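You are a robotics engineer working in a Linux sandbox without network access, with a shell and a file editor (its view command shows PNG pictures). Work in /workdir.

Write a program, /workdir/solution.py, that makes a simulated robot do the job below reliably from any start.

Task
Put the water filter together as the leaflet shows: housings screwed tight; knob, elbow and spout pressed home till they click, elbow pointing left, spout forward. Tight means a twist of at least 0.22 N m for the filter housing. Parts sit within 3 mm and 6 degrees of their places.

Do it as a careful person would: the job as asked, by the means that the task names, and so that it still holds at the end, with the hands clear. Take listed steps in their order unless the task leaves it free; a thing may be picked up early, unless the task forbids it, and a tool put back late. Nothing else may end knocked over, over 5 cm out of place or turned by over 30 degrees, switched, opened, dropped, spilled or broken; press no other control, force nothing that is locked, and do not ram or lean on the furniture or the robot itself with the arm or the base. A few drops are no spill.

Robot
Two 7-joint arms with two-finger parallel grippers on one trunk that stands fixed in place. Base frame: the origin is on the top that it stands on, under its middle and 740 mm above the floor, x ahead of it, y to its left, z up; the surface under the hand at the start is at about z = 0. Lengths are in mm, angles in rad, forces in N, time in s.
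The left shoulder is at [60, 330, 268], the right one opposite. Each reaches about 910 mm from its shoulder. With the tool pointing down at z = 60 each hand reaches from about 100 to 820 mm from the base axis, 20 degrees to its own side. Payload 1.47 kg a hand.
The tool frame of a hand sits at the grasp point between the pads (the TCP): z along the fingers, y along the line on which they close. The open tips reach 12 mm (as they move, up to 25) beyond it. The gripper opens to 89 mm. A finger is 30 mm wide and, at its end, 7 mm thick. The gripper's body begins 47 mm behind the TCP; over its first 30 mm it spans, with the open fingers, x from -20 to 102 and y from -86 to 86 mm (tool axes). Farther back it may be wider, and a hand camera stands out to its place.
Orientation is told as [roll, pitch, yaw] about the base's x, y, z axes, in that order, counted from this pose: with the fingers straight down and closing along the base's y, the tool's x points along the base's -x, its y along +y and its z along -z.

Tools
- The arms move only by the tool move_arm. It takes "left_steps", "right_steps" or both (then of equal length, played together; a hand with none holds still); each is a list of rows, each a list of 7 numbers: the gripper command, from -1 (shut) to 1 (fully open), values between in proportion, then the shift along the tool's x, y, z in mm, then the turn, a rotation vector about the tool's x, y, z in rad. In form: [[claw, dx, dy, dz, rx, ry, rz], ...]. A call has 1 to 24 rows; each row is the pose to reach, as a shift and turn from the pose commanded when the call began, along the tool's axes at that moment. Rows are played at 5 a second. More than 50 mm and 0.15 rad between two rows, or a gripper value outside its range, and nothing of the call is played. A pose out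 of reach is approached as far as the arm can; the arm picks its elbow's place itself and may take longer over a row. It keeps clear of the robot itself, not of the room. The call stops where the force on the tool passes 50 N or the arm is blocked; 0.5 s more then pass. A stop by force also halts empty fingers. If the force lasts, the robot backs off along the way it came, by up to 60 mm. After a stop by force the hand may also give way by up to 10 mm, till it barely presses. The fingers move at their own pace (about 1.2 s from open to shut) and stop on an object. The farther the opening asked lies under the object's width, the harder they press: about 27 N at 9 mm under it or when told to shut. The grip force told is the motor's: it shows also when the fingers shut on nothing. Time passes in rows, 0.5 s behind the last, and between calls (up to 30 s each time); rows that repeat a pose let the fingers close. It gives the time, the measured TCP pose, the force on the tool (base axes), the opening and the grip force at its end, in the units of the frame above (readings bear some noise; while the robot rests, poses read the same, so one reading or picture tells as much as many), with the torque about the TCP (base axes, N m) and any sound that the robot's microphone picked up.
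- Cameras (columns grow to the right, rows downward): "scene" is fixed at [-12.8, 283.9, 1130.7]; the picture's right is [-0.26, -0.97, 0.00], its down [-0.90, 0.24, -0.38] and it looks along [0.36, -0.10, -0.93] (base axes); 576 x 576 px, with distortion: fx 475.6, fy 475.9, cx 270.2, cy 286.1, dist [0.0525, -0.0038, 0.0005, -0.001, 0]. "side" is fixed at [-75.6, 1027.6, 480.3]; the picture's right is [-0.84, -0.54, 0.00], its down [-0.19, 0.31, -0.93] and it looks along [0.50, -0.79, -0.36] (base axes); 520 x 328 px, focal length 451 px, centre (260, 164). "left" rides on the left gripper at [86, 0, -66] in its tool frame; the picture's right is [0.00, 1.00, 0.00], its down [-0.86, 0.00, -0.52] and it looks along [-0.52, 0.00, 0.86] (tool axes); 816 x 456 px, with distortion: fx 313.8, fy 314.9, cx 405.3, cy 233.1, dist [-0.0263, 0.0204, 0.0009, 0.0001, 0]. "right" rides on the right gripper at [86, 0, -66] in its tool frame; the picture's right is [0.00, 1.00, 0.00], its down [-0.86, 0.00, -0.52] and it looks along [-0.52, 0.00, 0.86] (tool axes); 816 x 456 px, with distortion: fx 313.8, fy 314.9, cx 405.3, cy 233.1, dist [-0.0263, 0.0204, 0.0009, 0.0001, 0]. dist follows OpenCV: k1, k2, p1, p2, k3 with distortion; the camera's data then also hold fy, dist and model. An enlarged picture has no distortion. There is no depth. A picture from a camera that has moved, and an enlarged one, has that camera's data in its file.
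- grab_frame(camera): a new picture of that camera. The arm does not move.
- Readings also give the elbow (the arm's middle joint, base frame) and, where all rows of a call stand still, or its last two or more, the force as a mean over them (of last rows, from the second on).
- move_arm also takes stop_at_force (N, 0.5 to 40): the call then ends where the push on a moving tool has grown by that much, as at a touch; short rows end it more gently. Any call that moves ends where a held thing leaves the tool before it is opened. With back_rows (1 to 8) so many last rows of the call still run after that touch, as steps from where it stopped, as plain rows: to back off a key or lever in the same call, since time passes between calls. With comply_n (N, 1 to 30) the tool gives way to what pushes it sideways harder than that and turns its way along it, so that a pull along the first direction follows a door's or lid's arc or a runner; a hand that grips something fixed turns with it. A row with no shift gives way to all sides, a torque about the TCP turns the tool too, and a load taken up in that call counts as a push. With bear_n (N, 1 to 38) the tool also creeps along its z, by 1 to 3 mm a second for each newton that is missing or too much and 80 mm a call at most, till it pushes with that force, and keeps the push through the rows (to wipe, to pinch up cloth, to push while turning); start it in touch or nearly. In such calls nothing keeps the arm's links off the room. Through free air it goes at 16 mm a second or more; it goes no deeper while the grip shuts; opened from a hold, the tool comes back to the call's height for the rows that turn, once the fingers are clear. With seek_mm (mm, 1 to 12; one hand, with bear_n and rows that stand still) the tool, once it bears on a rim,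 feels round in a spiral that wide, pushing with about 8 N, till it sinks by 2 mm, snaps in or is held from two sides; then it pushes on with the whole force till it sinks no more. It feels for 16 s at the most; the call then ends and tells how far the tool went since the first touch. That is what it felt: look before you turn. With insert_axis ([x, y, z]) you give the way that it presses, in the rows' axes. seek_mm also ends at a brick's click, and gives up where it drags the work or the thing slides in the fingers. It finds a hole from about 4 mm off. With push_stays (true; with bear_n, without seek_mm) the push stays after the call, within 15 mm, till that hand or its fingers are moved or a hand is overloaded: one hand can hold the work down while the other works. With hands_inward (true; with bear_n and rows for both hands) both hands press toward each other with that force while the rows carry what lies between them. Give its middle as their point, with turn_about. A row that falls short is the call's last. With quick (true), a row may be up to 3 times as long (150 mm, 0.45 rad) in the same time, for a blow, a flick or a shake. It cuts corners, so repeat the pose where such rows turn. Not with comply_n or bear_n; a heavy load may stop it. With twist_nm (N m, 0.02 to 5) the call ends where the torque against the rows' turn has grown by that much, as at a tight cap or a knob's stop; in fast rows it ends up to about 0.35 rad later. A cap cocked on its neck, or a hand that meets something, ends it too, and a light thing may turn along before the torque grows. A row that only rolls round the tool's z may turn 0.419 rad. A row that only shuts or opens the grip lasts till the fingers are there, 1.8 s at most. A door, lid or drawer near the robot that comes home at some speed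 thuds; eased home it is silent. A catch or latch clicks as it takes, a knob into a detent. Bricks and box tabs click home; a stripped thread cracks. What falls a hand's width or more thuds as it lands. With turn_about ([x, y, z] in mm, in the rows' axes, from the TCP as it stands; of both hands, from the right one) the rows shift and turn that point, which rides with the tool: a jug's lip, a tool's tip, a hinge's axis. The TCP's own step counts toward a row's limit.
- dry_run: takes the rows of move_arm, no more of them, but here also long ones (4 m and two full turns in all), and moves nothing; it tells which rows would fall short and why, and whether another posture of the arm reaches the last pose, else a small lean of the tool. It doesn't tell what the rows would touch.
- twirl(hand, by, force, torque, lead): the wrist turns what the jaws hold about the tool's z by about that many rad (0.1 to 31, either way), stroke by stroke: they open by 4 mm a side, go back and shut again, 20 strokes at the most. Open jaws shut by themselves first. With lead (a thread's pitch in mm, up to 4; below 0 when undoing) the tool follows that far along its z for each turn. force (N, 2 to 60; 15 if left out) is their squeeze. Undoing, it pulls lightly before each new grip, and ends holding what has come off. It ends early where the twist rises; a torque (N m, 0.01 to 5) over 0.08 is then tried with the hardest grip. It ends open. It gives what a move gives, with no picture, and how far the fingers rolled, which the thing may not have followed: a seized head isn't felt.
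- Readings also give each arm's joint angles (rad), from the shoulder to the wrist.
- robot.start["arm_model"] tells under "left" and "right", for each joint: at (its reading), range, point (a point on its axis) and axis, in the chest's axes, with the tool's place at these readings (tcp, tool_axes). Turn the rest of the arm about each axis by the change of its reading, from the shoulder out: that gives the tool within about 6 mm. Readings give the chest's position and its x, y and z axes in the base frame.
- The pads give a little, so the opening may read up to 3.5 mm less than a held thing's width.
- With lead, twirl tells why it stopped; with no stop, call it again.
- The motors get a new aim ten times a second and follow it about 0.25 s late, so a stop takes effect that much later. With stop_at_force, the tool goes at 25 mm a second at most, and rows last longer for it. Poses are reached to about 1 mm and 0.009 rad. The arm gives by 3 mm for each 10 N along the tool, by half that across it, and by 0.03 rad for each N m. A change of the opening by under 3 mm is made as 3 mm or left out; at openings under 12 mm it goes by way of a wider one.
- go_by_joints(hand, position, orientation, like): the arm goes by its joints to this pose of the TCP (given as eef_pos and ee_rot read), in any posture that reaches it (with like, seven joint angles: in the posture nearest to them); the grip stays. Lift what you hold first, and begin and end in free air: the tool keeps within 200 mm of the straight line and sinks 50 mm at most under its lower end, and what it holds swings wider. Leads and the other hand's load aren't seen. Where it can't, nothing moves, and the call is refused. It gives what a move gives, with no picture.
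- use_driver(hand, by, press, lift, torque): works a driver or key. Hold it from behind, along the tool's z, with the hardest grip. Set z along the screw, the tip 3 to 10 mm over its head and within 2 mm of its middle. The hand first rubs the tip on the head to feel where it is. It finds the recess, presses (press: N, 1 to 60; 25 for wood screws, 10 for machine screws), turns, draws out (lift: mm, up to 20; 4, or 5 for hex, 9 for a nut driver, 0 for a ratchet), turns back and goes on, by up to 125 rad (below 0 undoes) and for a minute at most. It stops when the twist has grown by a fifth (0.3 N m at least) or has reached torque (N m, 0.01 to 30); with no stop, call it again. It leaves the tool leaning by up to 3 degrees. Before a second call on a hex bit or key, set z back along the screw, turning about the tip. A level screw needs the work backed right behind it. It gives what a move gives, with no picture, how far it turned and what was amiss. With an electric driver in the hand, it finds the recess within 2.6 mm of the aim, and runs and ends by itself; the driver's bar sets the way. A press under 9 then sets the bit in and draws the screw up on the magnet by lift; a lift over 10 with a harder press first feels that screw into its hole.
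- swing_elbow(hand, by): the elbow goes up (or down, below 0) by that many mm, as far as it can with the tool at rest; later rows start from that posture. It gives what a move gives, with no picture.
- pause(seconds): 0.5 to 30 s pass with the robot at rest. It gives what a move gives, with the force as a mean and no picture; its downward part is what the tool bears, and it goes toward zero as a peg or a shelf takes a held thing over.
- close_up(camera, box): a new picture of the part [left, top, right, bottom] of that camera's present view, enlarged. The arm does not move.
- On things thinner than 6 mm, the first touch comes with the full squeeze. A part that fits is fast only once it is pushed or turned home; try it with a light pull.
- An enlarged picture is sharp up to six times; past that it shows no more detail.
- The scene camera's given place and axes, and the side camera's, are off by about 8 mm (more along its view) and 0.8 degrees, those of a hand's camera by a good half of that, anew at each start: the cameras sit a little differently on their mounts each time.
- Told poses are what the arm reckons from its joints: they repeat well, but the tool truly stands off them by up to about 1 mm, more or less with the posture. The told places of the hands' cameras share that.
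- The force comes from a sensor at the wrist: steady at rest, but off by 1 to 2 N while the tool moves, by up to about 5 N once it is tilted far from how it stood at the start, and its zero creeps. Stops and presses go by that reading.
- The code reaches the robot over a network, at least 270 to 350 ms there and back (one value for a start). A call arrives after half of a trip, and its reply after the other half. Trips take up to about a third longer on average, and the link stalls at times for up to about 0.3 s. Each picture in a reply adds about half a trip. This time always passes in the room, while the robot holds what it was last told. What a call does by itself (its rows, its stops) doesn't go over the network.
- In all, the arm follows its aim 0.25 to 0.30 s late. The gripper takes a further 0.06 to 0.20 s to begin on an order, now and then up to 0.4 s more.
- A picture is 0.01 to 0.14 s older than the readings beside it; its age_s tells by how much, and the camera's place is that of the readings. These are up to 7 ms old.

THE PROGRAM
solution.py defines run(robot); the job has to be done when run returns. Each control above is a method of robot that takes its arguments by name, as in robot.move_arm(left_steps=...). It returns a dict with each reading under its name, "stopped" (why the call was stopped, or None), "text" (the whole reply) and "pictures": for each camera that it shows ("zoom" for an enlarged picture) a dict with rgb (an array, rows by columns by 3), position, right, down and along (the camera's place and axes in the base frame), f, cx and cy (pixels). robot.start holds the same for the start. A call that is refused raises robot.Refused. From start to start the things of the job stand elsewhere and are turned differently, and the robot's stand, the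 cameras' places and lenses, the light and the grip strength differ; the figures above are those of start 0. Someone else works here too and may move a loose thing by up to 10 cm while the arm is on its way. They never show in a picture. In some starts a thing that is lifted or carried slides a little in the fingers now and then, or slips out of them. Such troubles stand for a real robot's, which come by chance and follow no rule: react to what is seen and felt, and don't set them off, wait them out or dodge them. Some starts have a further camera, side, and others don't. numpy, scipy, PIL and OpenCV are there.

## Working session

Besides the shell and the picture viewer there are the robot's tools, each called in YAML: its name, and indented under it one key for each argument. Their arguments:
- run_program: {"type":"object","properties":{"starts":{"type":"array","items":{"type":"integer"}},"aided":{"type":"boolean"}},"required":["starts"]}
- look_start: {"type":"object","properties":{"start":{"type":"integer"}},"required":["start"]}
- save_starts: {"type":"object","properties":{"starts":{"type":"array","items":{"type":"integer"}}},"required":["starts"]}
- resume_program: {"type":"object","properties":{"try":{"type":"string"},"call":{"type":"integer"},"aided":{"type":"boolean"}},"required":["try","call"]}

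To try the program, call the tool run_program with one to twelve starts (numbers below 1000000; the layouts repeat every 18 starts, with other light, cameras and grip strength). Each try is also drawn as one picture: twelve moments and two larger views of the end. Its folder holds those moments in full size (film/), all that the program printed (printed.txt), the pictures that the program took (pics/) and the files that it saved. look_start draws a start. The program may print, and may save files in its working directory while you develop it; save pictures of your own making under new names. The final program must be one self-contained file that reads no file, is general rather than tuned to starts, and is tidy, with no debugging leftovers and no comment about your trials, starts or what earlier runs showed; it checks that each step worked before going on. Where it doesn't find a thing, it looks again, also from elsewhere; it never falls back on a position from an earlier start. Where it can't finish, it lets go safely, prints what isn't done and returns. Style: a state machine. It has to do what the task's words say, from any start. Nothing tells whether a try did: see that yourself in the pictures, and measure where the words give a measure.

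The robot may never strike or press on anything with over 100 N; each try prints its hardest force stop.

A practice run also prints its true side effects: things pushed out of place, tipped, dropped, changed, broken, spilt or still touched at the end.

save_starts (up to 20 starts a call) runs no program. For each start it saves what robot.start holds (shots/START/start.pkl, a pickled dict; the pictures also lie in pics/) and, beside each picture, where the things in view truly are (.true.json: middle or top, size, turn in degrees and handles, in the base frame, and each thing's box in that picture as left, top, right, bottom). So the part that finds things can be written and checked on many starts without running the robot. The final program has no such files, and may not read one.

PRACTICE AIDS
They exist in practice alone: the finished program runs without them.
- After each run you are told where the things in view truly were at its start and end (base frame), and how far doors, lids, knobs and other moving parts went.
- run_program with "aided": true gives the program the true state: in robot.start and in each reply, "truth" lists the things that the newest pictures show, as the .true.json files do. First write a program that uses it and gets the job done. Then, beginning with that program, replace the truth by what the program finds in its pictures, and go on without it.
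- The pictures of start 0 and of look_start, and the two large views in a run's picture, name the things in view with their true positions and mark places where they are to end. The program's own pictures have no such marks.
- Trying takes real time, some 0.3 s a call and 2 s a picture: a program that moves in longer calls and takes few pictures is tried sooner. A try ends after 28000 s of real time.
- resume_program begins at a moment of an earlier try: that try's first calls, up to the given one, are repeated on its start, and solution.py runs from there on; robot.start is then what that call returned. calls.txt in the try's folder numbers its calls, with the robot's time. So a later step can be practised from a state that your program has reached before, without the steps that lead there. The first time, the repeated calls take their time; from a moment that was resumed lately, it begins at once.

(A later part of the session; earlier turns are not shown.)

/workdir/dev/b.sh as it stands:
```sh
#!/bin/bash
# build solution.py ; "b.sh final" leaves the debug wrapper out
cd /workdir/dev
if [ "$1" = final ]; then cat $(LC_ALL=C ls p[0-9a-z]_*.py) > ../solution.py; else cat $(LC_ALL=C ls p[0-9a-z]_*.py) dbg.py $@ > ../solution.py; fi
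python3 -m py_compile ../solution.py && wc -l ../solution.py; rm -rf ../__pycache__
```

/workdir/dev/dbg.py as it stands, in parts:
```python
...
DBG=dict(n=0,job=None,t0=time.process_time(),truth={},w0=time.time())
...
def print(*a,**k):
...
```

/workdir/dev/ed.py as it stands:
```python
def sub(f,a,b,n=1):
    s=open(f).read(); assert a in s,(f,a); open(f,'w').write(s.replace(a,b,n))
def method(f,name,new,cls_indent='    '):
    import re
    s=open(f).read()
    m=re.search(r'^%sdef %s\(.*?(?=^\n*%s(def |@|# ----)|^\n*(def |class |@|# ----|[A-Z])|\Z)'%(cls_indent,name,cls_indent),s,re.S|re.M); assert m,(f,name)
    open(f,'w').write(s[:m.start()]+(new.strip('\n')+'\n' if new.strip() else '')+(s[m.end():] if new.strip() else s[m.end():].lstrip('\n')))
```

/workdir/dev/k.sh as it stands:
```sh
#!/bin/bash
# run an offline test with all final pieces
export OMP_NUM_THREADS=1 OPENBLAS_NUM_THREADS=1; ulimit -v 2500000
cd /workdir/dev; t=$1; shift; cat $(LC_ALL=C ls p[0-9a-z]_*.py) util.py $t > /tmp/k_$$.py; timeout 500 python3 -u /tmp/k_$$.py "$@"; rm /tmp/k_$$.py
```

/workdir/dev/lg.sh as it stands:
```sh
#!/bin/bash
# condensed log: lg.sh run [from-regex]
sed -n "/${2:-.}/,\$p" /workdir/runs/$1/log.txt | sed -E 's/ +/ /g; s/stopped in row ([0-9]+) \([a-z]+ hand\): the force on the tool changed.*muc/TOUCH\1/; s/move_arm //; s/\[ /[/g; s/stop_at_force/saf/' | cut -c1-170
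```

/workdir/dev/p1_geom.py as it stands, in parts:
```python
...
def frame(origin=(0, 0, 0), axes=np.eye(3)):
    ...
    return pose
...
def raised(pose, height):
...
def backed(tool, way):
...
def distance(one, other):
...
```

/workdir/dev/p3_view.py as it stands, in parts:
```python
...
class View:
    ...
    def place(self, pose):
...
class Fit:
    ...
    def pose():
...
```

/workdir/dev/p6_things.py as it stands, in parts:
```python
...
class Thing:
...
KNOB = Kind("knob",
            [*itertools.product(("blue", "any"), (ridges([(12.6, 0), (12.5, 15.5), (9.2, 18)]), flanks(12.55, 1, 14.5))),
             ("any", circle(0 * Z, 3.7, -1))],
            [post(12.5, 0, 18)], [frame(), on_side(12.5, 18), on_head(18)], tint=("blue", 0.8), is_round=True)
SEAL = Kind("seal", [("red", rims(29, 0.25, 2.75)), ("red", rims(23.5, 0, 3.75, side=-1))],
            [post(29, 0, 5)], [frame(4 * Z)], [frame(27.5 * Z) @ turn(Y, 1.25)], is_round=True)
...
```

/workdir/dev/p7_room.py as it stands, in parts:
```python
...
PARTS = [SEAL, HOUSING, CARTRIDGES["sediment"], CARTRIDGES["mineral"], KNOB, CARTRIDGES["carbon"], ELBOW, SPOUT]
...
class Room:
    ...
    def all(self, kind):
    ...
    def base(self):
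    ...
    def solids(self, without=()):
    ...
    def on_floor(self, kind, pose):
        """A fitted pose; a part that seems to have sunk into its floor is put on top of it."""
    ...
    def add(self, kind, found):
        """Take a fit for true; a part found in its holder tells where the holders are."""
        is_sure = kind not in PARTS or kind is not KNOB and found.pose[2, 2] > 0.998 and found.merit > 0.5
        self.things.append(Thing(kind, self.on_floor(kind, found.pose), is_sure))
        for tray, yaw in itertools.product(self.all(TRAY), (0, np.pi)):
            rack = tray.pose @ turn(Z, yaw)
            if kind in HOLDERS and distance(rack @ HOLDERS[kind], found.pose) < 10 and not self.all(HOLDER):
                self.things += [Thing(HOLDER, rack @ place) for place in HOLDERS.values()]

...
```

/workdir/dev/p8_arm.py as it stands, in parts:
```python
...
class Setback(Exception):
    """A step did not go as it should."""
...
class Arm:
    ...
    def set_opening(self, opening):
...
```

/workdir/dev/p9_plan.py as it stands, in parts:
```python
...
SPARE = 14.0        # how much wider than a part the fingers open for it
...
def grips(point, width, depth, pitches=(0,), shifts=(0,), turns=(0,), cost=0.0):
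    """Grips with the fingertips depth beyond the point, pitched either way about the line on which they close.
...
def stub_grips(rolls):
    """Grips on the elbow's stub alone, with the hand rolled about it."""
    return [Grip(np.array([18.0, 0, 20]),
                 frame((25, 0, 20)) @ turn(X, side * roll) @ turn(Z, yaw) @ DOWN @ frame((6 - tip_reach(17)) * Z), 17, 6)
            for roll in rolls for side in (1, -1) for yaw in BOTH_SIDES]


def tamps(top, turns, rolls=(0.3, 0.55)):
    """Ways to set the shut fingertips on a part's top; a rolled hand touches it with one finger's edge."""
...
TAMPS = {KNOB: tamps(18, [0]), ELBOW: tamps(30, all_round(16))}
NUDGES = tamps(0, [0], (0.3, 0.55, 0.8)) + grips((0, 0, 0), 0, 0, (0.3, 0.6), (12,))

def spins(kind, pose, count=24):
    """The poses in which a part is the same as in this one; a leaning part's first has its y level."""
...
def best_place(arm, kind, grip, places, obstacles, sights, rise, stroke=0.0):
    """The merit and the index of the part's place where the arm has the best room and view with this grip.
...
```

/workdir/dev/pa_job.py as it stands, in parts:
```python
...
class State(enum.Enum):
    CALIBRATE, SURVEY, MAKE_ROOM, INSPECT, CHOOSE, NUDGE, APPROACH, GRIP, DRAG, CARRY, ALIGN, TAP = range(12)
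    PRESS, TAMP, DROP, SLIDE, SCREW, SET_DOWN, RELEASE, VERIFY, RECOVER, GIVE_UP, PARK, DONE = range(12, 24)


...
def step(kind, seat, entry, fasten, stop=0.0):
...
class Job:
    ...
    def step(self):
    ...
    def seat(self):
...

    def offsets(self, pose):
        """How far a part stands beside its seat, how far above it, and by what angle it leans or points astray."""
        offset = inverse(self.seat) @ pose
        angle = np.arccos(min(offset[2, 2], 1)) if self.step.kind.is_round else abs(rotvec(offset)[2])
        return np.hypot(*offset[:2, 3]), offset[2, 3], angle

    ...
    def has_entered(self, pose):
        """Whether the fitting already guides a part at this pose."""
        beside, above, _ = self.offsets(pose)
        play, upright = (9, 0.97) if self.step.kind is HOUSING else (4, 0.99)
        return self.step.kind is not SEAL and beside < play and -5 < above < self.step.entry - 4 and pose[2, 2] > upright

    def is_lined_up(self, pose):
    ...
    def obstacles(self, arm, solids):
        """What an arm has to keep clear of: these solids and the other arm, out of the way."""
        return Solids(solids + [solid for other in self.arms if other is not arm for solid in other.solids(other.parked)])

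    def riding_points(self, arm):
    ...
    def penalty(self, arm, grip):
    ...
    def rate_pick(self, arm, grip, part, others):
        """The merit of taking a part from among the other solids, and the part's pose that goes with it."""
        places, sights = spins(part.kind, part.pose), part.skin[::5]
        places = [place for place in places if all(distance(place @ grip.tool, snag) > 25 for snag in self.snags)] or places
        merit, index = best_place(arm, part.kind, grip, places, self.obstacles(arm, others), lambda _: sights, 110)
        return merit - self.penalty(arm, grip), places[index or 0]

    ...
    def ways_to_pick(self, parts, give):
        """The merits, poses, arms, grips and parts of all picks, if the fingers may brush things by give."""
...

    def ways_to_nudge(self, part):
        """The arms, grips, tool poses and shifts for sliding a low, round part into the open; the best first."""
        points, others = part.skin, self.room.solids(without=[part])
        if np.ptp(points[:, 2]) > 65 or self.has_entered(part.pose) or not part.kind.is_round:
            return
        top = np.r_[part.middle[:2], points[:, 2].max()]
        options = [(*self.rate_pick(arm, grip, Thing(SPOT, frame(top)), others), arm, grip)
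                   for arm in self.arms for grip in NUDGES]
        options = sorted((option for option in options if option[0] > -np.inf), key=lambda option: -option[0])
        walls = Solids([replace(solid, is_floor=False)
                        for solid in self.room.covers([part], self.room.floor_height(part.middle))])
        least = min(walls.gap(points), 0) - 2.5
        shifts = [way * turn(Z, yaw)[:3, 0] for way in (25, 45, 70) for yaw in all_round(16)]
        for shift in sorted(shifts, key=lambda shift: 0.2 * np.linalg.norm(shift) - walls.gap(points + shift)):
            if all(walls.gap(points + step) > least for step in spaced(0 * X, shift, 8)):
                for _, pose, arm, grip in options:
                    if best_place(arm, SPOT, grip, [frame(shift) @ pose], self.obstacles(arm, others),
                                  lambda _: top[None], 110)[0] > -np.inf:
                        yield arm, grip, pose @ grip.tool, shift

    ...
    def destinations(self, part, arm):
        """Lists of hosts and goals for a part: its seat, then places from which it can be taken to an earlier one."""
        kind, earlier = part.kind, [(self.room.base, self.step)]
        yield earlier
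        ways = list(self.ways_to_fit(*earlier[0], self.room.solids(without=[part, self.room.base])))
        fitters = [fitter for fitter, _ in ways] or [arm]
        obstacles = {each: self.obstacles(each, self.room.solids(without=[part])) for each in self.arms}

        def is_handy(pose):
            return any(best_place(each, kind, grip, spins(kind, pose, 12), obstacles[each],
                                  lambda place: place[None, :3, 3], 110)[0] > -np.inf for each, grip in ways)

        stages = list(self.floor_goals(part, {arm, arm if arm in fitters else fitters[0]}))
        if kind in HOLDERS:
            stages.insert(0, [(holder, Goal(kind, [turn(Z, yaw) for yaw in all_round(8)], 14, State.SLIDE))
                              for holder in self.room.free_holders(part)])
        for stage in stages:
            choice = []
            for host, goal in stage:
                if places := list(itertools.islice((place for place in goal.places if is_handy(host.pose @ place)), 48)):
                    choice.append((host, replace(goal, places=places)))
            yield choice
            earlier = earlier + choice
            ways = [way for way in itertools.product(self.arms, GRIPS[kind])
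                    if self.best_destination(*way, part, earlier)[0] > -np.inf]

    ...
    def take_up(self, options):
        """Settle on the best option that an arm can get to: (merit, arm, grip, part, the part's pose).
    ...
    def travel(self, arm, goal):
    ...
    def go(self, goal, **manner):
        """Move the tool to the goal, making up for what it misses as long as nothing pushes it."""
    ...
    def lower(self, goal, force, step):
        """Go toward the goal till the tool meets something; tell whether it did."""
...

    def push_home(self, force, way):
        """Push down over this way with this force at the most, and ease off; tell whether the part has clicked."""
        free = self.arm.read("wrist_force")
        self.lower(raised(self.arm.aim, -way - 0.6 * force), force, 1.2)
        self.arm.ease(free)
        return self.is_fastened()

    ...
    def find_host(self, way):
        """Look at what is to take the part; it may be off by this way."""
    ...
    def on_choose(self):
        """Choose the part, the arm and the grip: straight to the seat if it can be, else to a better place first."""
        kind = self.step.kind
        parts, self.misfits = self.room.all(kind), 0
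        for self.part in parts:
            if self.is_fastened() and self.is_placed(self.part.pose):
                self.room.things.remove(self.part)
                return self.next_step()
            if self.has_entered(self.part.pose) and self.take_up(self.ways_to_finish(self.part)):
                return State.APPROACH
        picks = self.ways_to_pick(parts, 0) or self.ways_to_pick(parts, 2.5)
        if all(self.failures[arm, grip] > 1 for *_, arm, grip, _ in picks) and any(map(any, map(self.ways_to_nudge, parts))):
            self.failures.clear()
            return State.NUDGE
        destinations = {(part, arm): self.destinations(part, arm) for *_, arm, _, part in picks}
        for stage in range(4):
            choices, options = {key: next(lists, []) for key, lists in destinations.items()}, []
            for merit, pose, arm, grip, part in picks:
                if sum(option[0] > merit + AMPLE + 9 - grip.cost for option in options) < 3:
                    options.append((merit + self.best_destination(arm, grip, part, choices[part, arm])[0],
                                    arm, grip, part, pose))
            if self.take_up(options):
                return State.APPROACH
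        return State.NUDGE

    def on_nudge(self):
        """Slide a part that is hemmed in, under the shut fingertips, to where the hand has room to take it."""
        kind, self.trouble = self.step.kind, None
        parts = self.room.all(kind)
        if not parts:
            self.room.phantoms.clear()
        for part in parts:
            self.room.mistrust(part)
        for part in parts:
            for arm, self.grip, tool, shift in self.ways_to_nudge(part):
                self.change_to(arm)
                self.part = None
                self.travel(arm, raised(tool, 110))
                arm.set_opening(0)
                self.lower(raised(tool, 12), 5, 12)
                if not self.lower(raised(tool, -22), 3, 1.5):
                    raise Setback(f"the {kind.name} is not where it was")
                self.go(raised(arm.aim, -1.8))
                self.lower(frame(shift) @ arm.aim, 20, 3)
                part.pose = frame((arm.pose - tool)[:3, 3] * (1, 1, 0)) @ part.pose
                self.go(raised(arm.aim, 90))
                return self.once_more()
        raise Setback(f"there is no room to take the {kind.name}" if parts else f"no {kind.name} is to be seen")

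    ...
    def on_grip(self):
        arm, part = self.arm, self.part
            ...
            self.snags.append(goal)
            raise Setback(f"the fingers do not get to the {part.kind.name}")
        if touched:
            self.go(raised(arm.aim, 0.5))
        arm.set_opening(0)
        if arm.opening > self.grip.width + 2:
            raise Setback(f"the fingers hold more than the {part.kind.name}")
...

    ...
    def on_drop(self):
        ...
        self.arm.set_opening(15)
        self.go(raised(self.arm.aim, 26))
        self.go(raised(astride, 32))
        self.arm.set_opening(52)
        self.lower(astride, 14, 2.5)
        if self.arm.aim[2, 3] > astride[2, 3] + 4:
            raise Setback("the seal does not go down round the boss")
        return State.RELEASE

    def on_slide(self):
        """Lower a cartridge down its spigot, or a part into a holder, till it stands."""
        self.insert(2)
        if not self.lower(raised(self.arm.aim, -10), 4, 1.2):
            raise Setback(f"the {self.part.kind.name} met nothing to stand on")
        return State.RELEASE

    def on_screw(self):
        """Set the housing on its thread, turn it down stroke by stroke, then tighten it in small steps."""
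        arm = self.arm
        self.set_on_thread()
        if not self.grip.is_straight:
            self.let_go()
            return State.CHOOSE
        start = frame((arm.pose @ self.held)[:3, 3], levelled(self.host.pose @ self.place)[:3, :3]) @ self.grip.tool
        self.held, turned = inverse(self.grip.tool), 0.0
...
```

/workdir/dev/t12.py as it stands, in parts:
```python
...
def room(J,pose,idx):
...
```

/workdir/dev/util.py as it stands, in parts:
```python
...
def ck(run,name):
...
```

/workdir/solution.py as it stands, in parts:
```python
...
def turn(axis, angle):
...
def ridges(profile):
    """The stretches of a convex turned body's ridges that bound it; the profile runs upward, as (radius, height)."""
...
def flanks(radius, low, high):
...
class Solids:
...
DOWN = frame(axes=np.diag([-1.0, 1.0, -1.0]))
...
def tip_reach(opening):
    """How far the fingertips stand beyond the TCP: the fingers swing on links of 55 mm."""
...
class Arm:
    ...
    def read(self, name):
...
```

```bash
cd /workdir/dev; cat > e_tmp.py <<'E'
from ed import *
sub('p7_room.py','''        is_sure = kind not in PARTS or kind is not KNOB and found.pose[2, 2] > 0.998 and found.merit > 0.5
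        self.things.append(Thing(kind, self.on_floor(kind, found.pose), is_sure))
''','''        is_plain = found.pose[2, 2] > 0.998 and found.merit > 0.5 and found.pose[2, 3] < 26     # upright, not on the base
        self.things.append(Thing(kind, self.on_floor(kind, found.pose), kind not in PARTS or kind is not KNOB and is_plain))
''')
sub('pa_job.py','''    def offsets(self, pose):''','''    def parts_in_turn(self):
        """The parts that the step may take; one that lies over the seat has to go first."""
        parts = self.room.all(self.step.kind)
        return [part for part in parts if np.hypot(*(part.middle - self.seat[:3, 3])[:2]) < 55] or parts

    def offsets(self, pose):''')
sub('pa_job.py','''        kind = self.step.kind
        parts, self.misfits = self.room.all(kind), 0
''','''        parts, self.misfits = self.parts_in_turn(), 0
''')
sub('pa_job.py','''        parts = self.room.all(kind)
        if not parts:
            self.room.phantoms.clear()''','''        parts = self.parts_in_turn()
        if not parts:
            self.room.phantoms.clear()''')
sub('pa_job.py','''            raise Setback(f"the fingers do not get to the {part.kind.name}")
        if touched:
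''','''            raise Setback(f"the fingers do not get to the {part.kind.name}")
        if part.kind is SEAL and self.setbacks and not touched:      # a fallen seal may lie lower than it seems
            touched = self.lower(backed(goal, -3.5), 3, 1)
        if touched:
''')
E
python3 e_tmp.py; sed -n '/def on_choose/,/def on_nudge/p' pa_job.py; grep -n "def backed" -A3 p1_geom.py; cat ck.sh; ./ck.sh 039_start722 139_SURVEY
```

```text
    def on_choose(self):
        """Choose the part, the arm and the grip: straight to the seat if it can be, else to a better place first."""
        parts, self.misfits = self.parts_in_turn(), 0
        for self.part in parts:
            if self.is_fastened() and self.is_placed(self.part.pose):
                self.room.things.remove(self.part)
                return self.next_step()
            if self.has_entered(self.part.pose) and self.take_up(self.ways_to_finish(self.part)):
                return State.APPROACH
        picks = self.ways_to_pick(parts, 0) or self.ways_to_pick(parts, 2.5)
        if all(self.failures[arm, grip] > 1 for *_, arm, grip, _ in picks) and any(map(any, map(self.ways_to_nudge, parts))):
            self.failures.clear()
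            return State.NUDGE
        destinations = {(part, arm): self.destinations(part, arm) for *_, arm, _, part in picks}
        for stage in range(4):
            choices, options = {key: next(lists, []) for key, lists in destinations.items()}, []
            for merit, pose, arm, grip, part in picks:
                if sum(option[0] > merit + AMPLE + 9 - grip.cost for option in options) < 3:
                    options.append((merit + self.best_destination(arm, grip, part, choices[part, arm])[0],
                                    arm, grip, part, pose))
            if self.take_up(options):
                return State.APPROACH
        return State.NUDGE

    def on_nudge(self):
44:def backed(tool, way):
45-    return tool @ frame(-way * Z)
46-
47-
#!/bin/bash
# ck.sh run call_STATE [experiment.py] : build solution.py that resumes from a checkpoint
cd /workdir/dev; f=$(ls ../runs/$1/ck/$2*.pkl | head -1); echo $f
echo "CK=(${2%%_*},'$(base64 -w0 $f)')" > /tmp/ck_data.py; ./b.sh /tmp/ck_data.py $3
../runs/039_start722/ck/139_SURVEY.pkl
2499 ../solution.py
```

resume_program:
  try: "039_start722"
  call: 139

```text
start 722: the program ran to its end; ended at 1379 s after 644 calls; force stops 0; side effects: none; picture: runs/040_start722/film.png
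truly, at the start (base frame, mm): water filter base middle [455.0, -240.0, 31.0], turned -174.0 degrees; rubber seal middle [248.0, 102.0, 15.0], turned -2.0 degrees; sediment cartridge middle [445.0, -13.0, 47.0], turned -2.0 degrees; rubber seal middle [348.0, 99.0, 15.0], turned -2.0 degrees; carbon cartridge middle [216.0, -7.0, 47.0], turned -132.0 degrees; rubber seal middle [448.0, 96.0, 15.0], turned -2.0 degrees; mineral cartridge middle [345.0, -10.0, 47.0], turned -2.0 degrees; filter housing middle [103.0, -624.0, 28.0], turned 84.0 degrees; filter housing middle [358.0, -479.0, 57.0], turned 5.0 degrees; filter housing middle [458.0, -469.0, 57.0], turned 5.0 degrees; filter spout middle [469.0, -595.0, 88.0], turned 5.0 degrees; inlet elbow middle [368.0, -582.0, 28.0], turned 95.0 degrees; flow knob middle [239.0, -546.0, 13.0], turned 94.0 degrees; cartridge tray middle [347.0, 45.0, 6.0], turned -92.0 degrees; checked napkin middle [130.0, -919.0, 17.0], its own corners [[77.0, -916.0, 25.0], [139.0, -1007.0, 3.0], [106.0, -961.0, 32.0], [70.0, -808.0, 3.0]], 19% lying open; water filter leaflet middle [643.0, 178.0, 133.0], turned -90.0 degrees
truly, at the end (base frame, mm): water filter base middle [455.0, -241.0, 31.0], turned -174.0 degrees; rubber seal middle [248.0, 102.0, 15.0], turned -2.0 degrees; sediment cartridge middle [445.0, -13.0, 47.0], turned -2.0 degrees; rubber seal middle [348.0, 99.0, 15.0], turned -2.0 degrees; carbon cartridge middle [216.0, -7.0, 47.0], turned -132.0 degrees; rubber seal middle [548.0, -248.0, 44.0], turned -42.0 degrees; mineral cartridge middle [345.0, -10.0, 47.0], turned -2.0 degrees; filter housing middle [103.0, -624.0, 28.0], turned 84.0 degrees; filter housing middle [358.0, -479.0, 57.0], turned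 5.0 degrees; filter housing middle [458.0, -469.0, 57.0], turned 5.0 degrees; filter spout middle [469.0, -595.0, 88.0], turned 5.0 degrees; inlet elbow middle [368.0, -582.0, 28.0], turned 95.0 degrees; flow knob middle [407.0, -199.0, 45.0], turned 65.0 degrees; checked napkin middle [130.0, -919.0, 17.0], its own corners [[77.0, -916.0, 25.0], [139.0, -1007.0, 3.0], [106.0, -961.0, 32.0], [70.0, -808.0, 3.0]], 19% lying open
seal#202 grip: the seal is not in the fingers
seal#268 grip: the seal is not in the fingers
seal#333 grip: the seal is not in the fingers
seal#398 grip: the seal is not in the fingers
seal#461 grip: the fingers do not get to the seal
seal#483 nudge: there is no room to take the seal
seal#534 nudge: there is no room to take the seal
seal#594 grip: the fingers do not get to the seal
seal#615 nudge: there is no room to take the seal
seal#677 grip: the seal is not in the fingers
seal#731 nudge: there is no room to take the seal
seal#782 nudge: there is no room to take the seal
seal#782 Not done: seal, seal, seal, sediment cartridge, carbon cartridge, mineral cartridge, housing, housin
```

```bash
cd /workdir/dev; ./lg.sh 040_start722 | cut -c1-200 | grep -v "found \(hous\|sed\|min\|carb\|elb\|spo\|base\)" | head -90
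```

```text
[139 t266 cpu0] SURVEY right seal
 survey 1 12 views
 found seal [349.2 99.2 13.8] [0.1 -0.2 -0. ] True 
 found seal [249.3 101.7 13.7] [0.4 -0.3 -0. ] True 
 found seal [553.9 -245.5 36.5] [-0.2 0.1 -173. ] False 
[180 t331 cpu9] MAKE_ROOM right seal
[180 t331 cpu9] INSPECT right seal
 closely 1 seal True [553.9 -245.5 36.5] [-0.2 0.1 -173. ] -> [554.6 -247.8 42.8] [-6.6 -18.7 -172. ] 
[190 t354 cpu10] CHOOSE right seal
 chose right seal [554.6 -247.8 42.8] [0. -19.8 168.1] grip cost 5.699999999999999 rise 19.0
[190 t354 cpu12] APPROACH right seal
 fit 2 find_again m0.85 n84 moved [-0.2 0.5 -0.4] [0.1 0.1 -0. ] -> [555.2 -247.5 44.8] [-0.1 -19.9 168.2]
 fit 3 find_again m0.83 n72 moved [0. -0.2 0.5] [0.2 0.3 -0. ] -> [555.2 -247.7 45.3] [-0.2 -20.3 168.2]
[197 t369 cpu12] GRIP right seal
 #199 {'saf': 6} at [560.9 -275.7 71. ] op 19.9 F[-0.7 -1. 2.9] T[0.07, 0.03, 0.03] 
 #200 {'saf': 3} at [560.9 -275.4 71. ] op 20.4 F[-0.2 -0.5 0.9] T[0.07, 0.04, 0.02] TOUCH3 
 #202 {} at [560.6 -275.8 71.1] op 0.0 F[0.3 -0.6 0.3] T[0.1, 0.03, 0.01] 
grip: the seal is not in the fingers
[202 t376 cpu12] RECOVER right seal
[205 t380 cpu13] SURVEY right seal
 survey 2 12 views
 found seal [554. -247.6 43.3] [-0.7 -20.7 166.1] False 
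 found seal [349.4 98.9 14. ] [0. -0.3 -0. ] True 
 found seal [249.6 101.3 13.8] [0.4 -0.5 -0. ] True 
[246 t444 cpu21] MAKE_ROOM right seal
[246 t444 cpu21] INSPECT right seal
 closely 4 seal True [554. -247.6 43.3] [-0.7 -20.7 166.1] -> [552.5 -248.6 43. ] [-2. -19.8 165.5] 
[256 t466 cpu22] CHOOSE right seal
 chose right seal [552.5 -248.6 43. ] [0. -19.9 159.5] grip cost 5.699999999999999 rise 19.0
[256 t466 cpu24] APPROACH right seal
 fit 5 find_again m0.84 n84 moved [-0.1 -0.1 -0.5] [-0. 0. 0.] -> [553.2 -249. 44.9] [0. -19.9 159.5]
 fit 6 find_again m0.83 n71 moved [-0. 0.1 0.4] [-0.1 0.3 0. ] -> [553.1 -248.9 45.3] [0.3 -20.1 159.4]
[263 t481 cpu24] GRIP right seal
 #265 {'saf': 6} at [571.9 -227.9 71.2] op 20.4 F[-1.3 -0.7 3.7] T[0.04, 0.09, -0.02] 
 #266 {'saf': 3} at [571.8 -227.9 71.3] op 20.4 F[-0.2 -0.9 0.8] T[0.08, 0.02, 0.01] TOUCH3 
 #268 {} at [571.9 -227.9 71.2] op 0.0 F[0.2 -0.5 0.2] T[0.09, 0.01, 0.01] 
grip: the seal is not in the fingers
[268 t488 cpu24] RECOVER right seal
[271 t492 cpu24] SURVEY right seal
 survey 3 12 views
 found seal [553.5 -245.5 42. ] [1.3 -20.6 164. ] False 
 found seal [349.1 99.2 14. ] [0.2 -0.4 0. ] True 
 found seal [249.2 101.6 13.8] [0.7 -0.5 0. ] True 
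[312 t553 cpu33] MAKE_ROOM right seal
[312 t553 cpu33] INSPECT right seal
 closely 7 seal True [553.5 -245.5 42. ] [1.3 -20.6 164. ] -> [551.8 -246.3 43. ] [2.4 -20.5 164.4] 
[322 t577 cpu35] CHOOSE right seal
 chose right seal [551.8 -246.3 43. ] [-5.6 19.9 -24.7] grip cost 5.699999999999999 rise 19.0
[322 t577 cpu36] APPROACH right seal
 fit 8 find_again m0.85 n88 moved [-0. -0. -0.2] [-0.1 -0.3 0. ] -> [552.7 -246.5 45.1] [-5.5 19.6 -24.7]
 fit 9 find_again m0.68 n65 moved [0.2 -0.2 0.2] [0.1 0.5 -0. ] -> [552.9 -246.7 45.3] [-5.7 20.1 -24.7]
[329 t589 cpu37] GRIP right seal
 #331 {'saf': 6} at [573.7 -224.5 69.6] op 20.7 F[0. 0. 1.1] T[-0.02, 0.02, 0.02] TOUCH4 
 #333 {} at [573.7 -224.4 69.5] op 0.0 F[-0.1 -0.1 0.6] T[0.03, -0.04, 0.02] 
grip: the seal is not in the fingers
[333 t595 cpu37] RECOVER right seal
[336 t599 cpu37] SURVEY right seal
 survey 4 12 views
 found seal [553.3 -244.2 42.7] [-6.2 20.1 -22.5] False 
 found seal [349.2 99.1 14. ] [0.2 -0.3 0. ] True 
 found seal [249.3 101.4 13.8] [0.8 -0.6 -0. ] True 
[377 t664 cpu45] MAKE_ROOM right seal
[377 t664 cpu45] INSPECT right seal
 closely 10 seal True [553.3 -244.2 42.7] [-6.2 20.1 -22.5] -> [551.8 -245.3 42.7] [-6.1 19.1 -22.2] 
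[387 t686 cpu46] CHOOSE right seal
 chose right seal [551.8 -245.3 42.7] [0. -20.1 175.9] grip cost 5.699999999999999 rise 19.0
[387 t686 cpu48] APPROACH right seal
 fit 11 find_again m0.85 n86 moved [-0.1 0.3 -0.1] [0.1 0.1 -0. ] -> [552.6 -245. 45. ] [-0.1 -20.2 175.9]
 fit 12 find_again m0.83 n72 moved [-0.1 -0.2 0.4] [0.1 0.3 -0. ] -> [552.5 -245.3 45.4] [-0.2 -20.4 175.9]
[394 t700 cpu48] GRIP right seal
 #396 {'saf': 6} at [561.2 -271.5 71.2] op 20.7 F[-0.3 -0.7 1.1] T[0.11, 0.01, 0.01] TOUCH4 
 #398 {} at [561.3 -271.4 71.2] op 0.0 F[0.2 -0.4 0.3] T[0.08, 0.01, 0.0] stopped in row 1 (right hand): the held thing left the tool; the comma 
grip: the seal is not in the fingers
[398 t706 cpu48] RECOVER right seal
[401 t710 cpu48] SURVEY right seal
 survey 5 12 views
 found seal [349.5 98.8 13.2] [-0. -0.4 -0. ] True 
 found seal [249.5 101.3 13.1] [0.6 -0.6 -0. ] True 
 found seal [549.1 -246.5 41.5] [-1.2 -20.1 171.2] False 
[442 t772 cpu57] MAKE_ROOM right seal
[442 t772 cpu57] INSPECT right seal
 closely 13 seal True [549.1 -246.5 41.5] [-1.2 -20.1 171.2] -> [547.1 -247.6 42.7] [-5.2 -19. 169.3] 
[452 t796 cpu58] CHOOSE right seal
 chose right seal [547.1 -247.6 42.7] [-10.1 16.9 -57.8] grip cost 9.1 rise 22.0
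[452 t796 cpu59] APPROACH right seal
 fit 14 find_again m0.77 n50 moved [0.1 0.5 -0.8] [-0. 0. 0.] -> [548. -247.5 44.2] [-10.2 16.9 -57.8]
 fit 15 find_again m0.83 n71 moved [0.2 -0.3 0.7] [-0. -0. 0.] -> [548.2 -247.8 44.9] [-10.2 16.9 -57.8]
[459 t807 cpu60] GRIP right seal
 #461 {'saf': 6} at [540. -273. 79.6] op 20.4 F[-1.5 -1.4 1.8] T[-0.03, -0.12, -0.05] TOUCH5 
grip: the fingers do not get to the seal
```

```bash
cd /workdir/dev; cat > e_tmp.py <<'E'
from ed import *
sub('p9_plan.py','''NUDGES = tamps(''','''ASTRIDE = grips((0, 0, 9), 60, 0, (0, 0.3))       # either side of a seal that has caught on its boss
NUDGES = tamps(''')
sub('pa_job.py','''    PRESS, TAMP, DROP, SLIDE, SCREW, SET_DOWN, RELEASE, VERIFY, RECOVER, GIVE_UP, PARK, DONE = range(12, 24)''',
'''    PRESS, TAMP, DROP, CENTRE, SLIDE, SCREW, SET_DOWN, RELEASE, VERIFY, RECOVER, GIVE_UP, PARK, DONE = range(12, 25)''')
sub('pa_job.py','''    def ways_to_nudge(self, part):''','''    def ways_to_centre(self, part):
        """The options for a seal that has caught on the boss; the fingers close across the way that it is off."""
        offset, others = (part.middle - self.seat[:3, 3]) * (1, 1, 0), self.room.solids(without=[part])
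        if part.kind is not SEAL or np.linalg.norm(offset) > 20:
            return
        places = [frame(offset) @ place for place in spins(SEAL, self.seat) if abs(offset @ place[:3, 1]) < 3.5]
        for arm, grip in itertools.product(self.arms, ASTRIDE):
            if self.failures[arm, grip] < 2:
                merit, index = best_place(arm, SEAL, grip, places, self.obstacles(arm, others),
                                          lambda place: place[None, :3, 3], 110)
                yield merit - self.penalty(arm, grip), arm, grip, part, places[index or 0]

    def ways_to_nudge(self, part):''')
sub('pa_job.py','''                return State.APPROACH
        picks = self.ways_to_pick(parts, 0)''','''                return State.APPROACH
            if self.take_up(self.ways_to_centre(self.part)):
                return State.CENTRE
        picks = self.ways_to_pick(parts, 0)''')
sub('pa_job.py','''        self.go(raised(self.arm.aim, 26))
        self.go(raised(astride, 32))
        self.arm.set_opening(52)
        self.lower(astride, 14, 2.5)
        if self.arm.aim[2, 3] > astride[2, 3] + 4:
            raise Setback("the seal does not go down round the boss")
        return State.RELEASE
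''','''        self.go(raised(self.arm.aim, 26))
        self.push_seal_down(astride)
        return State.RELEASE

    def on_centre(self):
        """Take a seal that has caught on the boss across its width, shift it over the boss and push it down."""
        arm, part = self.arm, self.part
        self.host, self.goal, self.place = self.room.base, self.step, self.step.places[0]
        tool, self.trouble = part.pose @ self.grip.tool, part.middle
        self.travel(arm, raised(tool, 70))
        arm.set_opening(self.grip.width + SPARE)
        self.find_host(4)
        self.lower(tool, 5, 4)
        if distance(arm.pose, tool) > 4:
            raise Setback("the fingers do not get beside the seal")
        arm.set_opening(54)
        astride = frame((self.seat - part.pose)[:3, 3]) @ tool
        self.go(raised(arm.aim, 6))
        self.lower(raised(astride, 6), 8, 1.5)
        arm.set_opening(68)
        self.push_seal_down(astride)
        return State.RELEASE
''')
sub('pa_job.py','''    def push_home(self, force, way):''','''    def push_seal_down(self, astride):
        """Come down to this pose from above, with a fingertip on either side of the boss."""
        self.go(raised(astride, 32))
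        self.arm.set_opening(52)
        self.lower(astride, 14, 2.5)
        if self.arm.aim[2, 3] > astride[2, 3] + 4:
            raise Setback("the seal does not go down round the boss")

    def push_home(self, force, way):''')
sub('pa_job.py','''        if part.kind is SEAL and self.setbacks and not touched:      # a fallen seal may lie lower than it seems
            touched = self.lower(backed(goal, -3.5), 3, 1)
''','''        if part.kind is SEAL and part.pose[2, 2] < 0.98 and not touched:    # a leaning seal may lie lower than it seems
            touched = self.lower(backed(goal, -3), 3, 1)
''')
E
python3 e_tmp.py
cat > x12.py <<'E'
_ns=Job.next_step
def _n(self):
    _ns(self); return State.DONE
Job.next_step=_n
_sv=Job.on_survey
def _o(self):
    DBG['sv']=DBG.get('sv',0)+1
    return State.DONE if DBG['sv']>0 else _sv(self)
Job.on_survey=_o
Job.MOST_SETBACKS=3
E
cat > t81.py <<'E'
j=ck('040_start722','190_CHOOSE')
for o in j.ways_to_centre(j.parts_in_turn()[0]): print(o[0],o[1].name,o[2].cost,o[4][:3,3],o[4][:3,1])
print(j.seat[:3,3])
E
./k.sh t81.py; ./ck.sh 040_start722 190_CHOOSE x12.py; head -3 ../runs/040_start722/calls.txt; sed -n '188,192p' ../runs/040_start722/calls.txt
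```

```text
-inf left 0.0 [ 555.41 -247.98   31.61] [0.39 0.92 0.  ]
13.01748177389588 left 3.0 [ 555.41 -247.98   31.61] [-0.14 -0.99 -0.  ]
13.01748177389588 left 3.0 [ 555.41 -247.98   31.61] [0.14 0.99 0.  ]
25.905955069052105 right 0.0 [ 555.41 -247.98   31.61] [-0.14 -0.99 -0.  ]
22.905955069052105 right 3.0 [ 555.41 -247.98   31.61] [-0.14 -0.99 -0.  ]
22.1231628469654 right 3.0 [ 555.41 -247.98   31.61] [-0.14 -0.99 -0.  ]
[ 541.79 -243.91   31.61]
../runs/040_start722/ck/190_CHOOSE.pkl
2547 ../solution.py
1 3.2 s go_by_joints
2 4.8 s go_by_joints
3 7.1 s go_by_joints
188 352.7 s go_by_joints
189 354.1 s pause
190 354.4 s close_up
191 361.7 s go_by_joints
192 363.7 s move_arm
```

```bash
cd /workdir/dev; sed -i "s/DBG\['sv'\]>0/DBG['sv']>1/" x12.py; ./ck.sh 039_start722 139_SURVEY x12.py
```

```text
../runs/039_start722/ck/139_SURVEY.pkl
2547 ../solution.py
```

resume_program:
  try: "039_start722"
  call: 139

```text
start 722: the program ran to its end; ended at 387 s after 70 calls; force stops 0; side effects: none; picture: runs/041_start722/film.png
truly, at the start (base frame, mm): water filter base middle [455.0, -240.0, 31.0], turned -174.0 degrees; rubber seal middle [248.0, 102.0, 15.0], turned -2.0 degrees; sediment cartridge middle [445.0, -13.0, 47.0], turned -2.0 degrees; rubber seal middle [348.0, 99.0, 15.0], turned -2.0 degrees; carbon cartridge middle [216.0, -7.0, 47.0], turned -132.0 degrees; rubber seal middle [448.0, 96.0, 15.0], turned -2.0 degrees; mineral cartridge middle [345.0, -10.0, 47.0], turned -2.0 degrees; filter housing middle [103.0, -624.0, 28.0], turned 84.0 degrees; filter housing middle [358.0, -479.0, 57.0], turned 5.0 degrees; filter housing middle [458.0, -469.0, 57.0], turned 5.0 degrees; filter spout middle [469.0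, -595.0, 88.0], turned 5.0 degrees; inlet elbow middle [368.0, -582.0, 28.0], turned 95.0 degrees; flow knob middle [239.0, -546.0, 13.0], turned 94.0 degrees; cartridge tray middle [347.0, 45.0, 6.0], turned -92.0 degrees; checked napkin middle [130.0, -919.0, 17.0], its own corners [[77.0, -916.0, 25.0], [139.0, -1007.0, 3.0], [106.0, -961.0, 32.0], [70.0, -808.0, 3.0]], 19% lying open; water filter leaflet middle [643.0, 178.0, 133.0], turned -90.0 degrees
truly, at the end (base frame, mm): water filter base middle [455.0, -241.0, 31.0], turned -174.0 degrees; rubber seal middle [248.0, 102.0, 15.0], turned -2.0 degrees; sediment cartridge middle [445.0, -13.0, 47.0], turned -2.0 degrees; rubber seal middle [348.0, 99.0, 15.0], turned -2.0 degrees; carbon cartridge middle [216.0, -7.0, 47.0], turned -132.0 degrees; rubber seal middle [540.0, -245.0, 35.0], turned -49.0 degrees; mineral cartridge middle [345.0, -10.0, 47.0], turned -2.0 degrees; filter housing middle [103.0, -624.0, 28.0], turned 84.0 degrees; filter housing middle [358.0, -479.0, 57.0], turned 5.0 degrees; filter housing middle [458.0, -469.0, 57.0], turned 5.0 degrees; filter spout middle [469.0, -595.0, 88.0], turned 5.0 degrees; inlet elbow middle [368.0, -582.0, 28.0], turned 95.0 degrees; flow knob middle [407.0, -199.0, 45.0], turned 65.0 degrees; housing tray middle [363.0, -534.0, 10.0], turned -85.0 degrees; cartridge tray middle [347.0, 45.0, 6.0], turned -92.0 degrees; water filter leaflet middle [643.0, 178.0, 133.0], turned -90.0 degrees
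```

```bash
cd /workdir/dev; ./lg.sh 041_start722 | cut -c1-200 | grep -v "found \(hous\|sed\|min\|carb\|elb\|spo\|base\)" | head -60; ./b.sh final; awk 'length>120{print FILENAME": "FNR": "length}' p[1-9a]_*.py; python3 -m pyflakes ../solution.py 2>&1 | head
```

```text
[139 t266 cpu0] SURVEY right seal
 survey 1 12 views
 found seal [349.2 99.3 13.8] [-0. 0. -0.] True 
 found seal [249.7 101.4 14.1] [0.3 -0.4 -0. ] True 
 found seal [553.8 -245.5 36.5] [-0.2 0.1 -173.4] False 
[180 t329 cpu8] MAKE_ROOM right seal
[180 t329 cpu8] INSPECT right seal
 closely 1 seal True [553.8 -245.5 36.5] [-0.2 0.1 -173.4] -> [554.6 -247.7 42.8] [-6.6 -18.8 -172.3] 
[190 t351 cpu9] CHOOSE right seal
[190 t351 cpu10] CENTRE right seal
 fit 2 find_again m0.72 n420 moved [-0.4 1.7 -0.6] [0.2 -0.1 -0.1] -> [455.2 -239.7 -0.6] [-0.2 0.1 -173.5]
 #195 {'saf': 5} at [555.6 -247.8 61. ] op 73.1 F[0. -0.2 0.4] T[0.02, -0.01, 0.01] 
 #198 {'saf': 8} at [544.2 -244.8 67.3] op 58.0 F[6.7 -1.6 -2.6] T[-0.02, -0.12, 0.03] 
 #202 {'saf': 14} at [541.4 -243.4 61.1] op 52.1 F[0.3 -0.4 0.7] T[0.06, 0.04, 0.02] 
[202 t379 cpu10] RELEASE right seal
[205 t383 cpu10] VERIFY right seal
 fit 3 find_again m0.75 n385 moved [-0.2 -0.2 -0.4] [0.2 -0.1 0.1] -> [455. -239.9 -0.4] [-0.2 0.1 -173.4]
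 fit 4 on_verify m0.79 n58 moved [-1. 0. 0.9] [0.3 0.9 0. ] -> [540. -244.2 35.1] [-0.5 -0.7 -173.4]
 rss 226
2376 ../solution.py
p6_things.py: 90: 121
p7_room.py: 144: 122
p7_room.py: 145: 124
p9_plan.py: 57: 121
pa_job.py: 138: 121
pa_job.py: 168: 122
pa_job.py: 182: 124
pa_job.py: 295: 121
pa_job.py: 633: 125
python3.13: No module named pyflakes
```

```bash
cd /workdir/dev; cat > e_tmp.py <<'E'
from ed import *
sub('p6_things.py','''            [*itertools.product(("blue", "any"), (ridges([(12.6, 0), (12.5, 15.5), (9.2, 18)]), flanks(12.55, 1, 14.5))),
''','''            [*itertools.product(("blue", "any"),
                                (ridges([(12.6, 0), (12.5, 15.5), (9.2, 18)]), flanks(12.55, 1, 14.5))),
''')
sub('p7_room.py','''        """Take a fit for true; a part found in its holder tells where the holders are."""
        is_plain = found.pose[2, 2] > 0.998 and found.merit > 0.5 and found.pose[2, 3] < 26     # upright, not on the base
        self.things.append(Thing(kind, self.on_floor(kind, found.pose), kind not in PARTS or kind is not KNOB and is_plain))
''','''        """Take a fit for true; a part found in its holder tells where the holders are.

        A part is only sure where it stands upright and clear to see, off the base.
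        """
        is_plain = kind is not KNOB and found.pose[2, 2] > 0.998 and found.merit > 0.5 and found.pose[2, 3] < 26
        self.things.append(Thing(kind, self.on_floor(kind, found.pose), kind not in PARTS or is_plain))
''')
sub('p9_plan.py','''                 frame((25, 0, 20)) @ turn(X, side * roll) @ turn(Z, yaw) @ DOWN @ frame((6 - tip_reach(17)) * Z), 17, 6)
''','''                 frame((25, 0, 20)) @ turn(X, side * roll) @ turn(Z, yaw) @ DOWN @ frame((6 - tip_reach(17)) * Z),
                 17, 6)
''')
sub('pa_job.py','''        return self.step.kind is not SEAL and beside < play and -5 < above < self.step.entry - 4 and pose[2, 2] > upright
''','''        return (self.step.kind is not SEAL and beside < play and -5 < above < self.step.entry - 4
                and pose[2, 2] > upright)
''')
sub('pa_job.py','''        return Solids(solids + [solid for other in self.arms if other is not arm for solid in other.solids(other.parked)])
''','''        others = [solid for other in self.arms if other is not arm for solid in other.solids(other.parked)]
        return Solids(solids + others)
''')
sub('pa_job.py','''        places = [place for place in places if all(distance(place @ grip.tool, snag) > 25 for snag in self.snags)] or places
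''','''        places = [place for place in places
                  if all(distance(place @ grip.tool, snag) > 25 for snag in self.snags)] or places
''')
sub('pa_job.py','''                if places := list(itertools.islice((place for place in goal.places if is_handy(host.pose @ place)), 48)):
''','''                handy = (place for place in goal.places if is_handy(host.pose @ place))
                if places := list(itertools.islice(handy, 48)):
''')
sub('pa_job.py','''        if all(self.failures[arm, grip] > 1 for *_, arm, grip, _ in picks) and any(map(any, map(self.ways_to_nudge, parts))):
''','''        is_stuck = all(self.failures[arm, grip] > 1 for *_, arm, grip, _ in picks)
        if is_stuck and any(any(self.ways_to_nudge(part)) for part in parts):
''')
E
python3 e_tmp.py; ./b.sh final; awk 'length>120{print FNR": "length}' ../solution.py
python3 - <<'E'
import ast,re,collections,builtins
src=open('/workdir/solution.py').read(); t=ast.parse(src)
words=collections.Counter(re.findall(r'[A-Za-z_]\w*',src))
for n in ast.walk(t):
    if isinstance(n,(ast.FunctionDef,ast.ClassDef)) and words[n.name]<2 and not n.name.startswith(('on_','__')): print('unused def',n.name)
    if isinstance(n,ast.Name) and isinstance(n.ctx,ast.Store) and words[n.id]<2: print('unused name',n.id,n.lineno)
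    if isinstance(n,ast.arg) and words[n.arg]<2: print('unused arg',n.arg,n.lineno)
    if isinstance(n,ast.alias) and words[(n.asname or n.name).split('.')[0]]<2: print('unused import',n.name)
    if isinstance(n,ast.Attribute) and isinstance(n.ctx,ast.Store) and words[n.attr]<2: print('unused attr',n.attr)
import symtable
g=set(dir(builtins))|{s.get_name() for s in symtable.symtable(src,'s','exec').get_symbols() if s.is_assigned() or s.is_imported() or s.is_namespace()}
def w(tb):
    for s in tb.get_symbols():
        if s.is_global() and s.is_referenced() and s.get_name() not in g: print('undefined',s.get_name(),tb.get_name())
    for c in tb.get_children(): w(c)
w(symtable.symtable(src,'s','exec'))
E
grep -n -i "open(\|pickle\|debug\|trial\|truth\|start [0-9]\|layout\|TODO\|imwrite\|print(" ../solution.py; sed -n 1,32p ../solution.py; cd /workdir && python3 -c "import solution; print('ok')"; cat dev/b.sh; mkdir -p dev/bak6; cp dev/p[1-9a]_*.py dev/bak6/
```

```text
2386 ../solution.py
297:        """For each trial step of the pose, how many points lie on their edge within slack mm."""
356:TRIAL_STEPS = np.r_[np.zeros((1, 6)), 2 * qmc.Sobol(6, seed=1).random(1024) - 1]
379:        steps = TRIAL_STEPS * span
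1535:                print(f"{state.name.lower()}: {setback}")
2370:        print("Not done:", ", ".join(goal.kind.name for goal in self.steps))
import collections
import contextlib
import copy
import enum
import functools
import itertools
import re
from dataclasses import dataclass, field, replace

import cv2
import numpy as np
from scipy.spatial.transform import Rotation
from scipy.stats import qmc

# --------------------------------------------------------------------------------------
# Frames: 4 x 4 matrices, lengths in mm
# --------------------------------------------------------------------------------------

X, Y, Z = np.eye(3)


def frame(origin=(0, 0, 0), axes=np.eye(3)):
    pose = np.eye(4)
    pose[:3, :3], pose[:3, 3] = axes, origin
    return pose


def turn(axis, angle):
    return frame(axes=Rotation.from_rotvec(np.asarray(axis, float) * angle).as_matrix())


def inverse(pose):
ok
#!/bin/bash
# build solution.py ; "b.sh final" leaves the debug wrapper out
cd /workdir/dev
if [ "$1" = final ]; then cat $(LC_ALL=C ls p[0-9a-z]_*.py) > ../solution.py; else cat $(LC_ALL=C ls p[0-9a-z]_*.py) dbg.py $@ > ../solution.py; fi
python3 -m py_compile ../solution.py && wc -l ../solution.py; rm -rf ../__pycache__
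```

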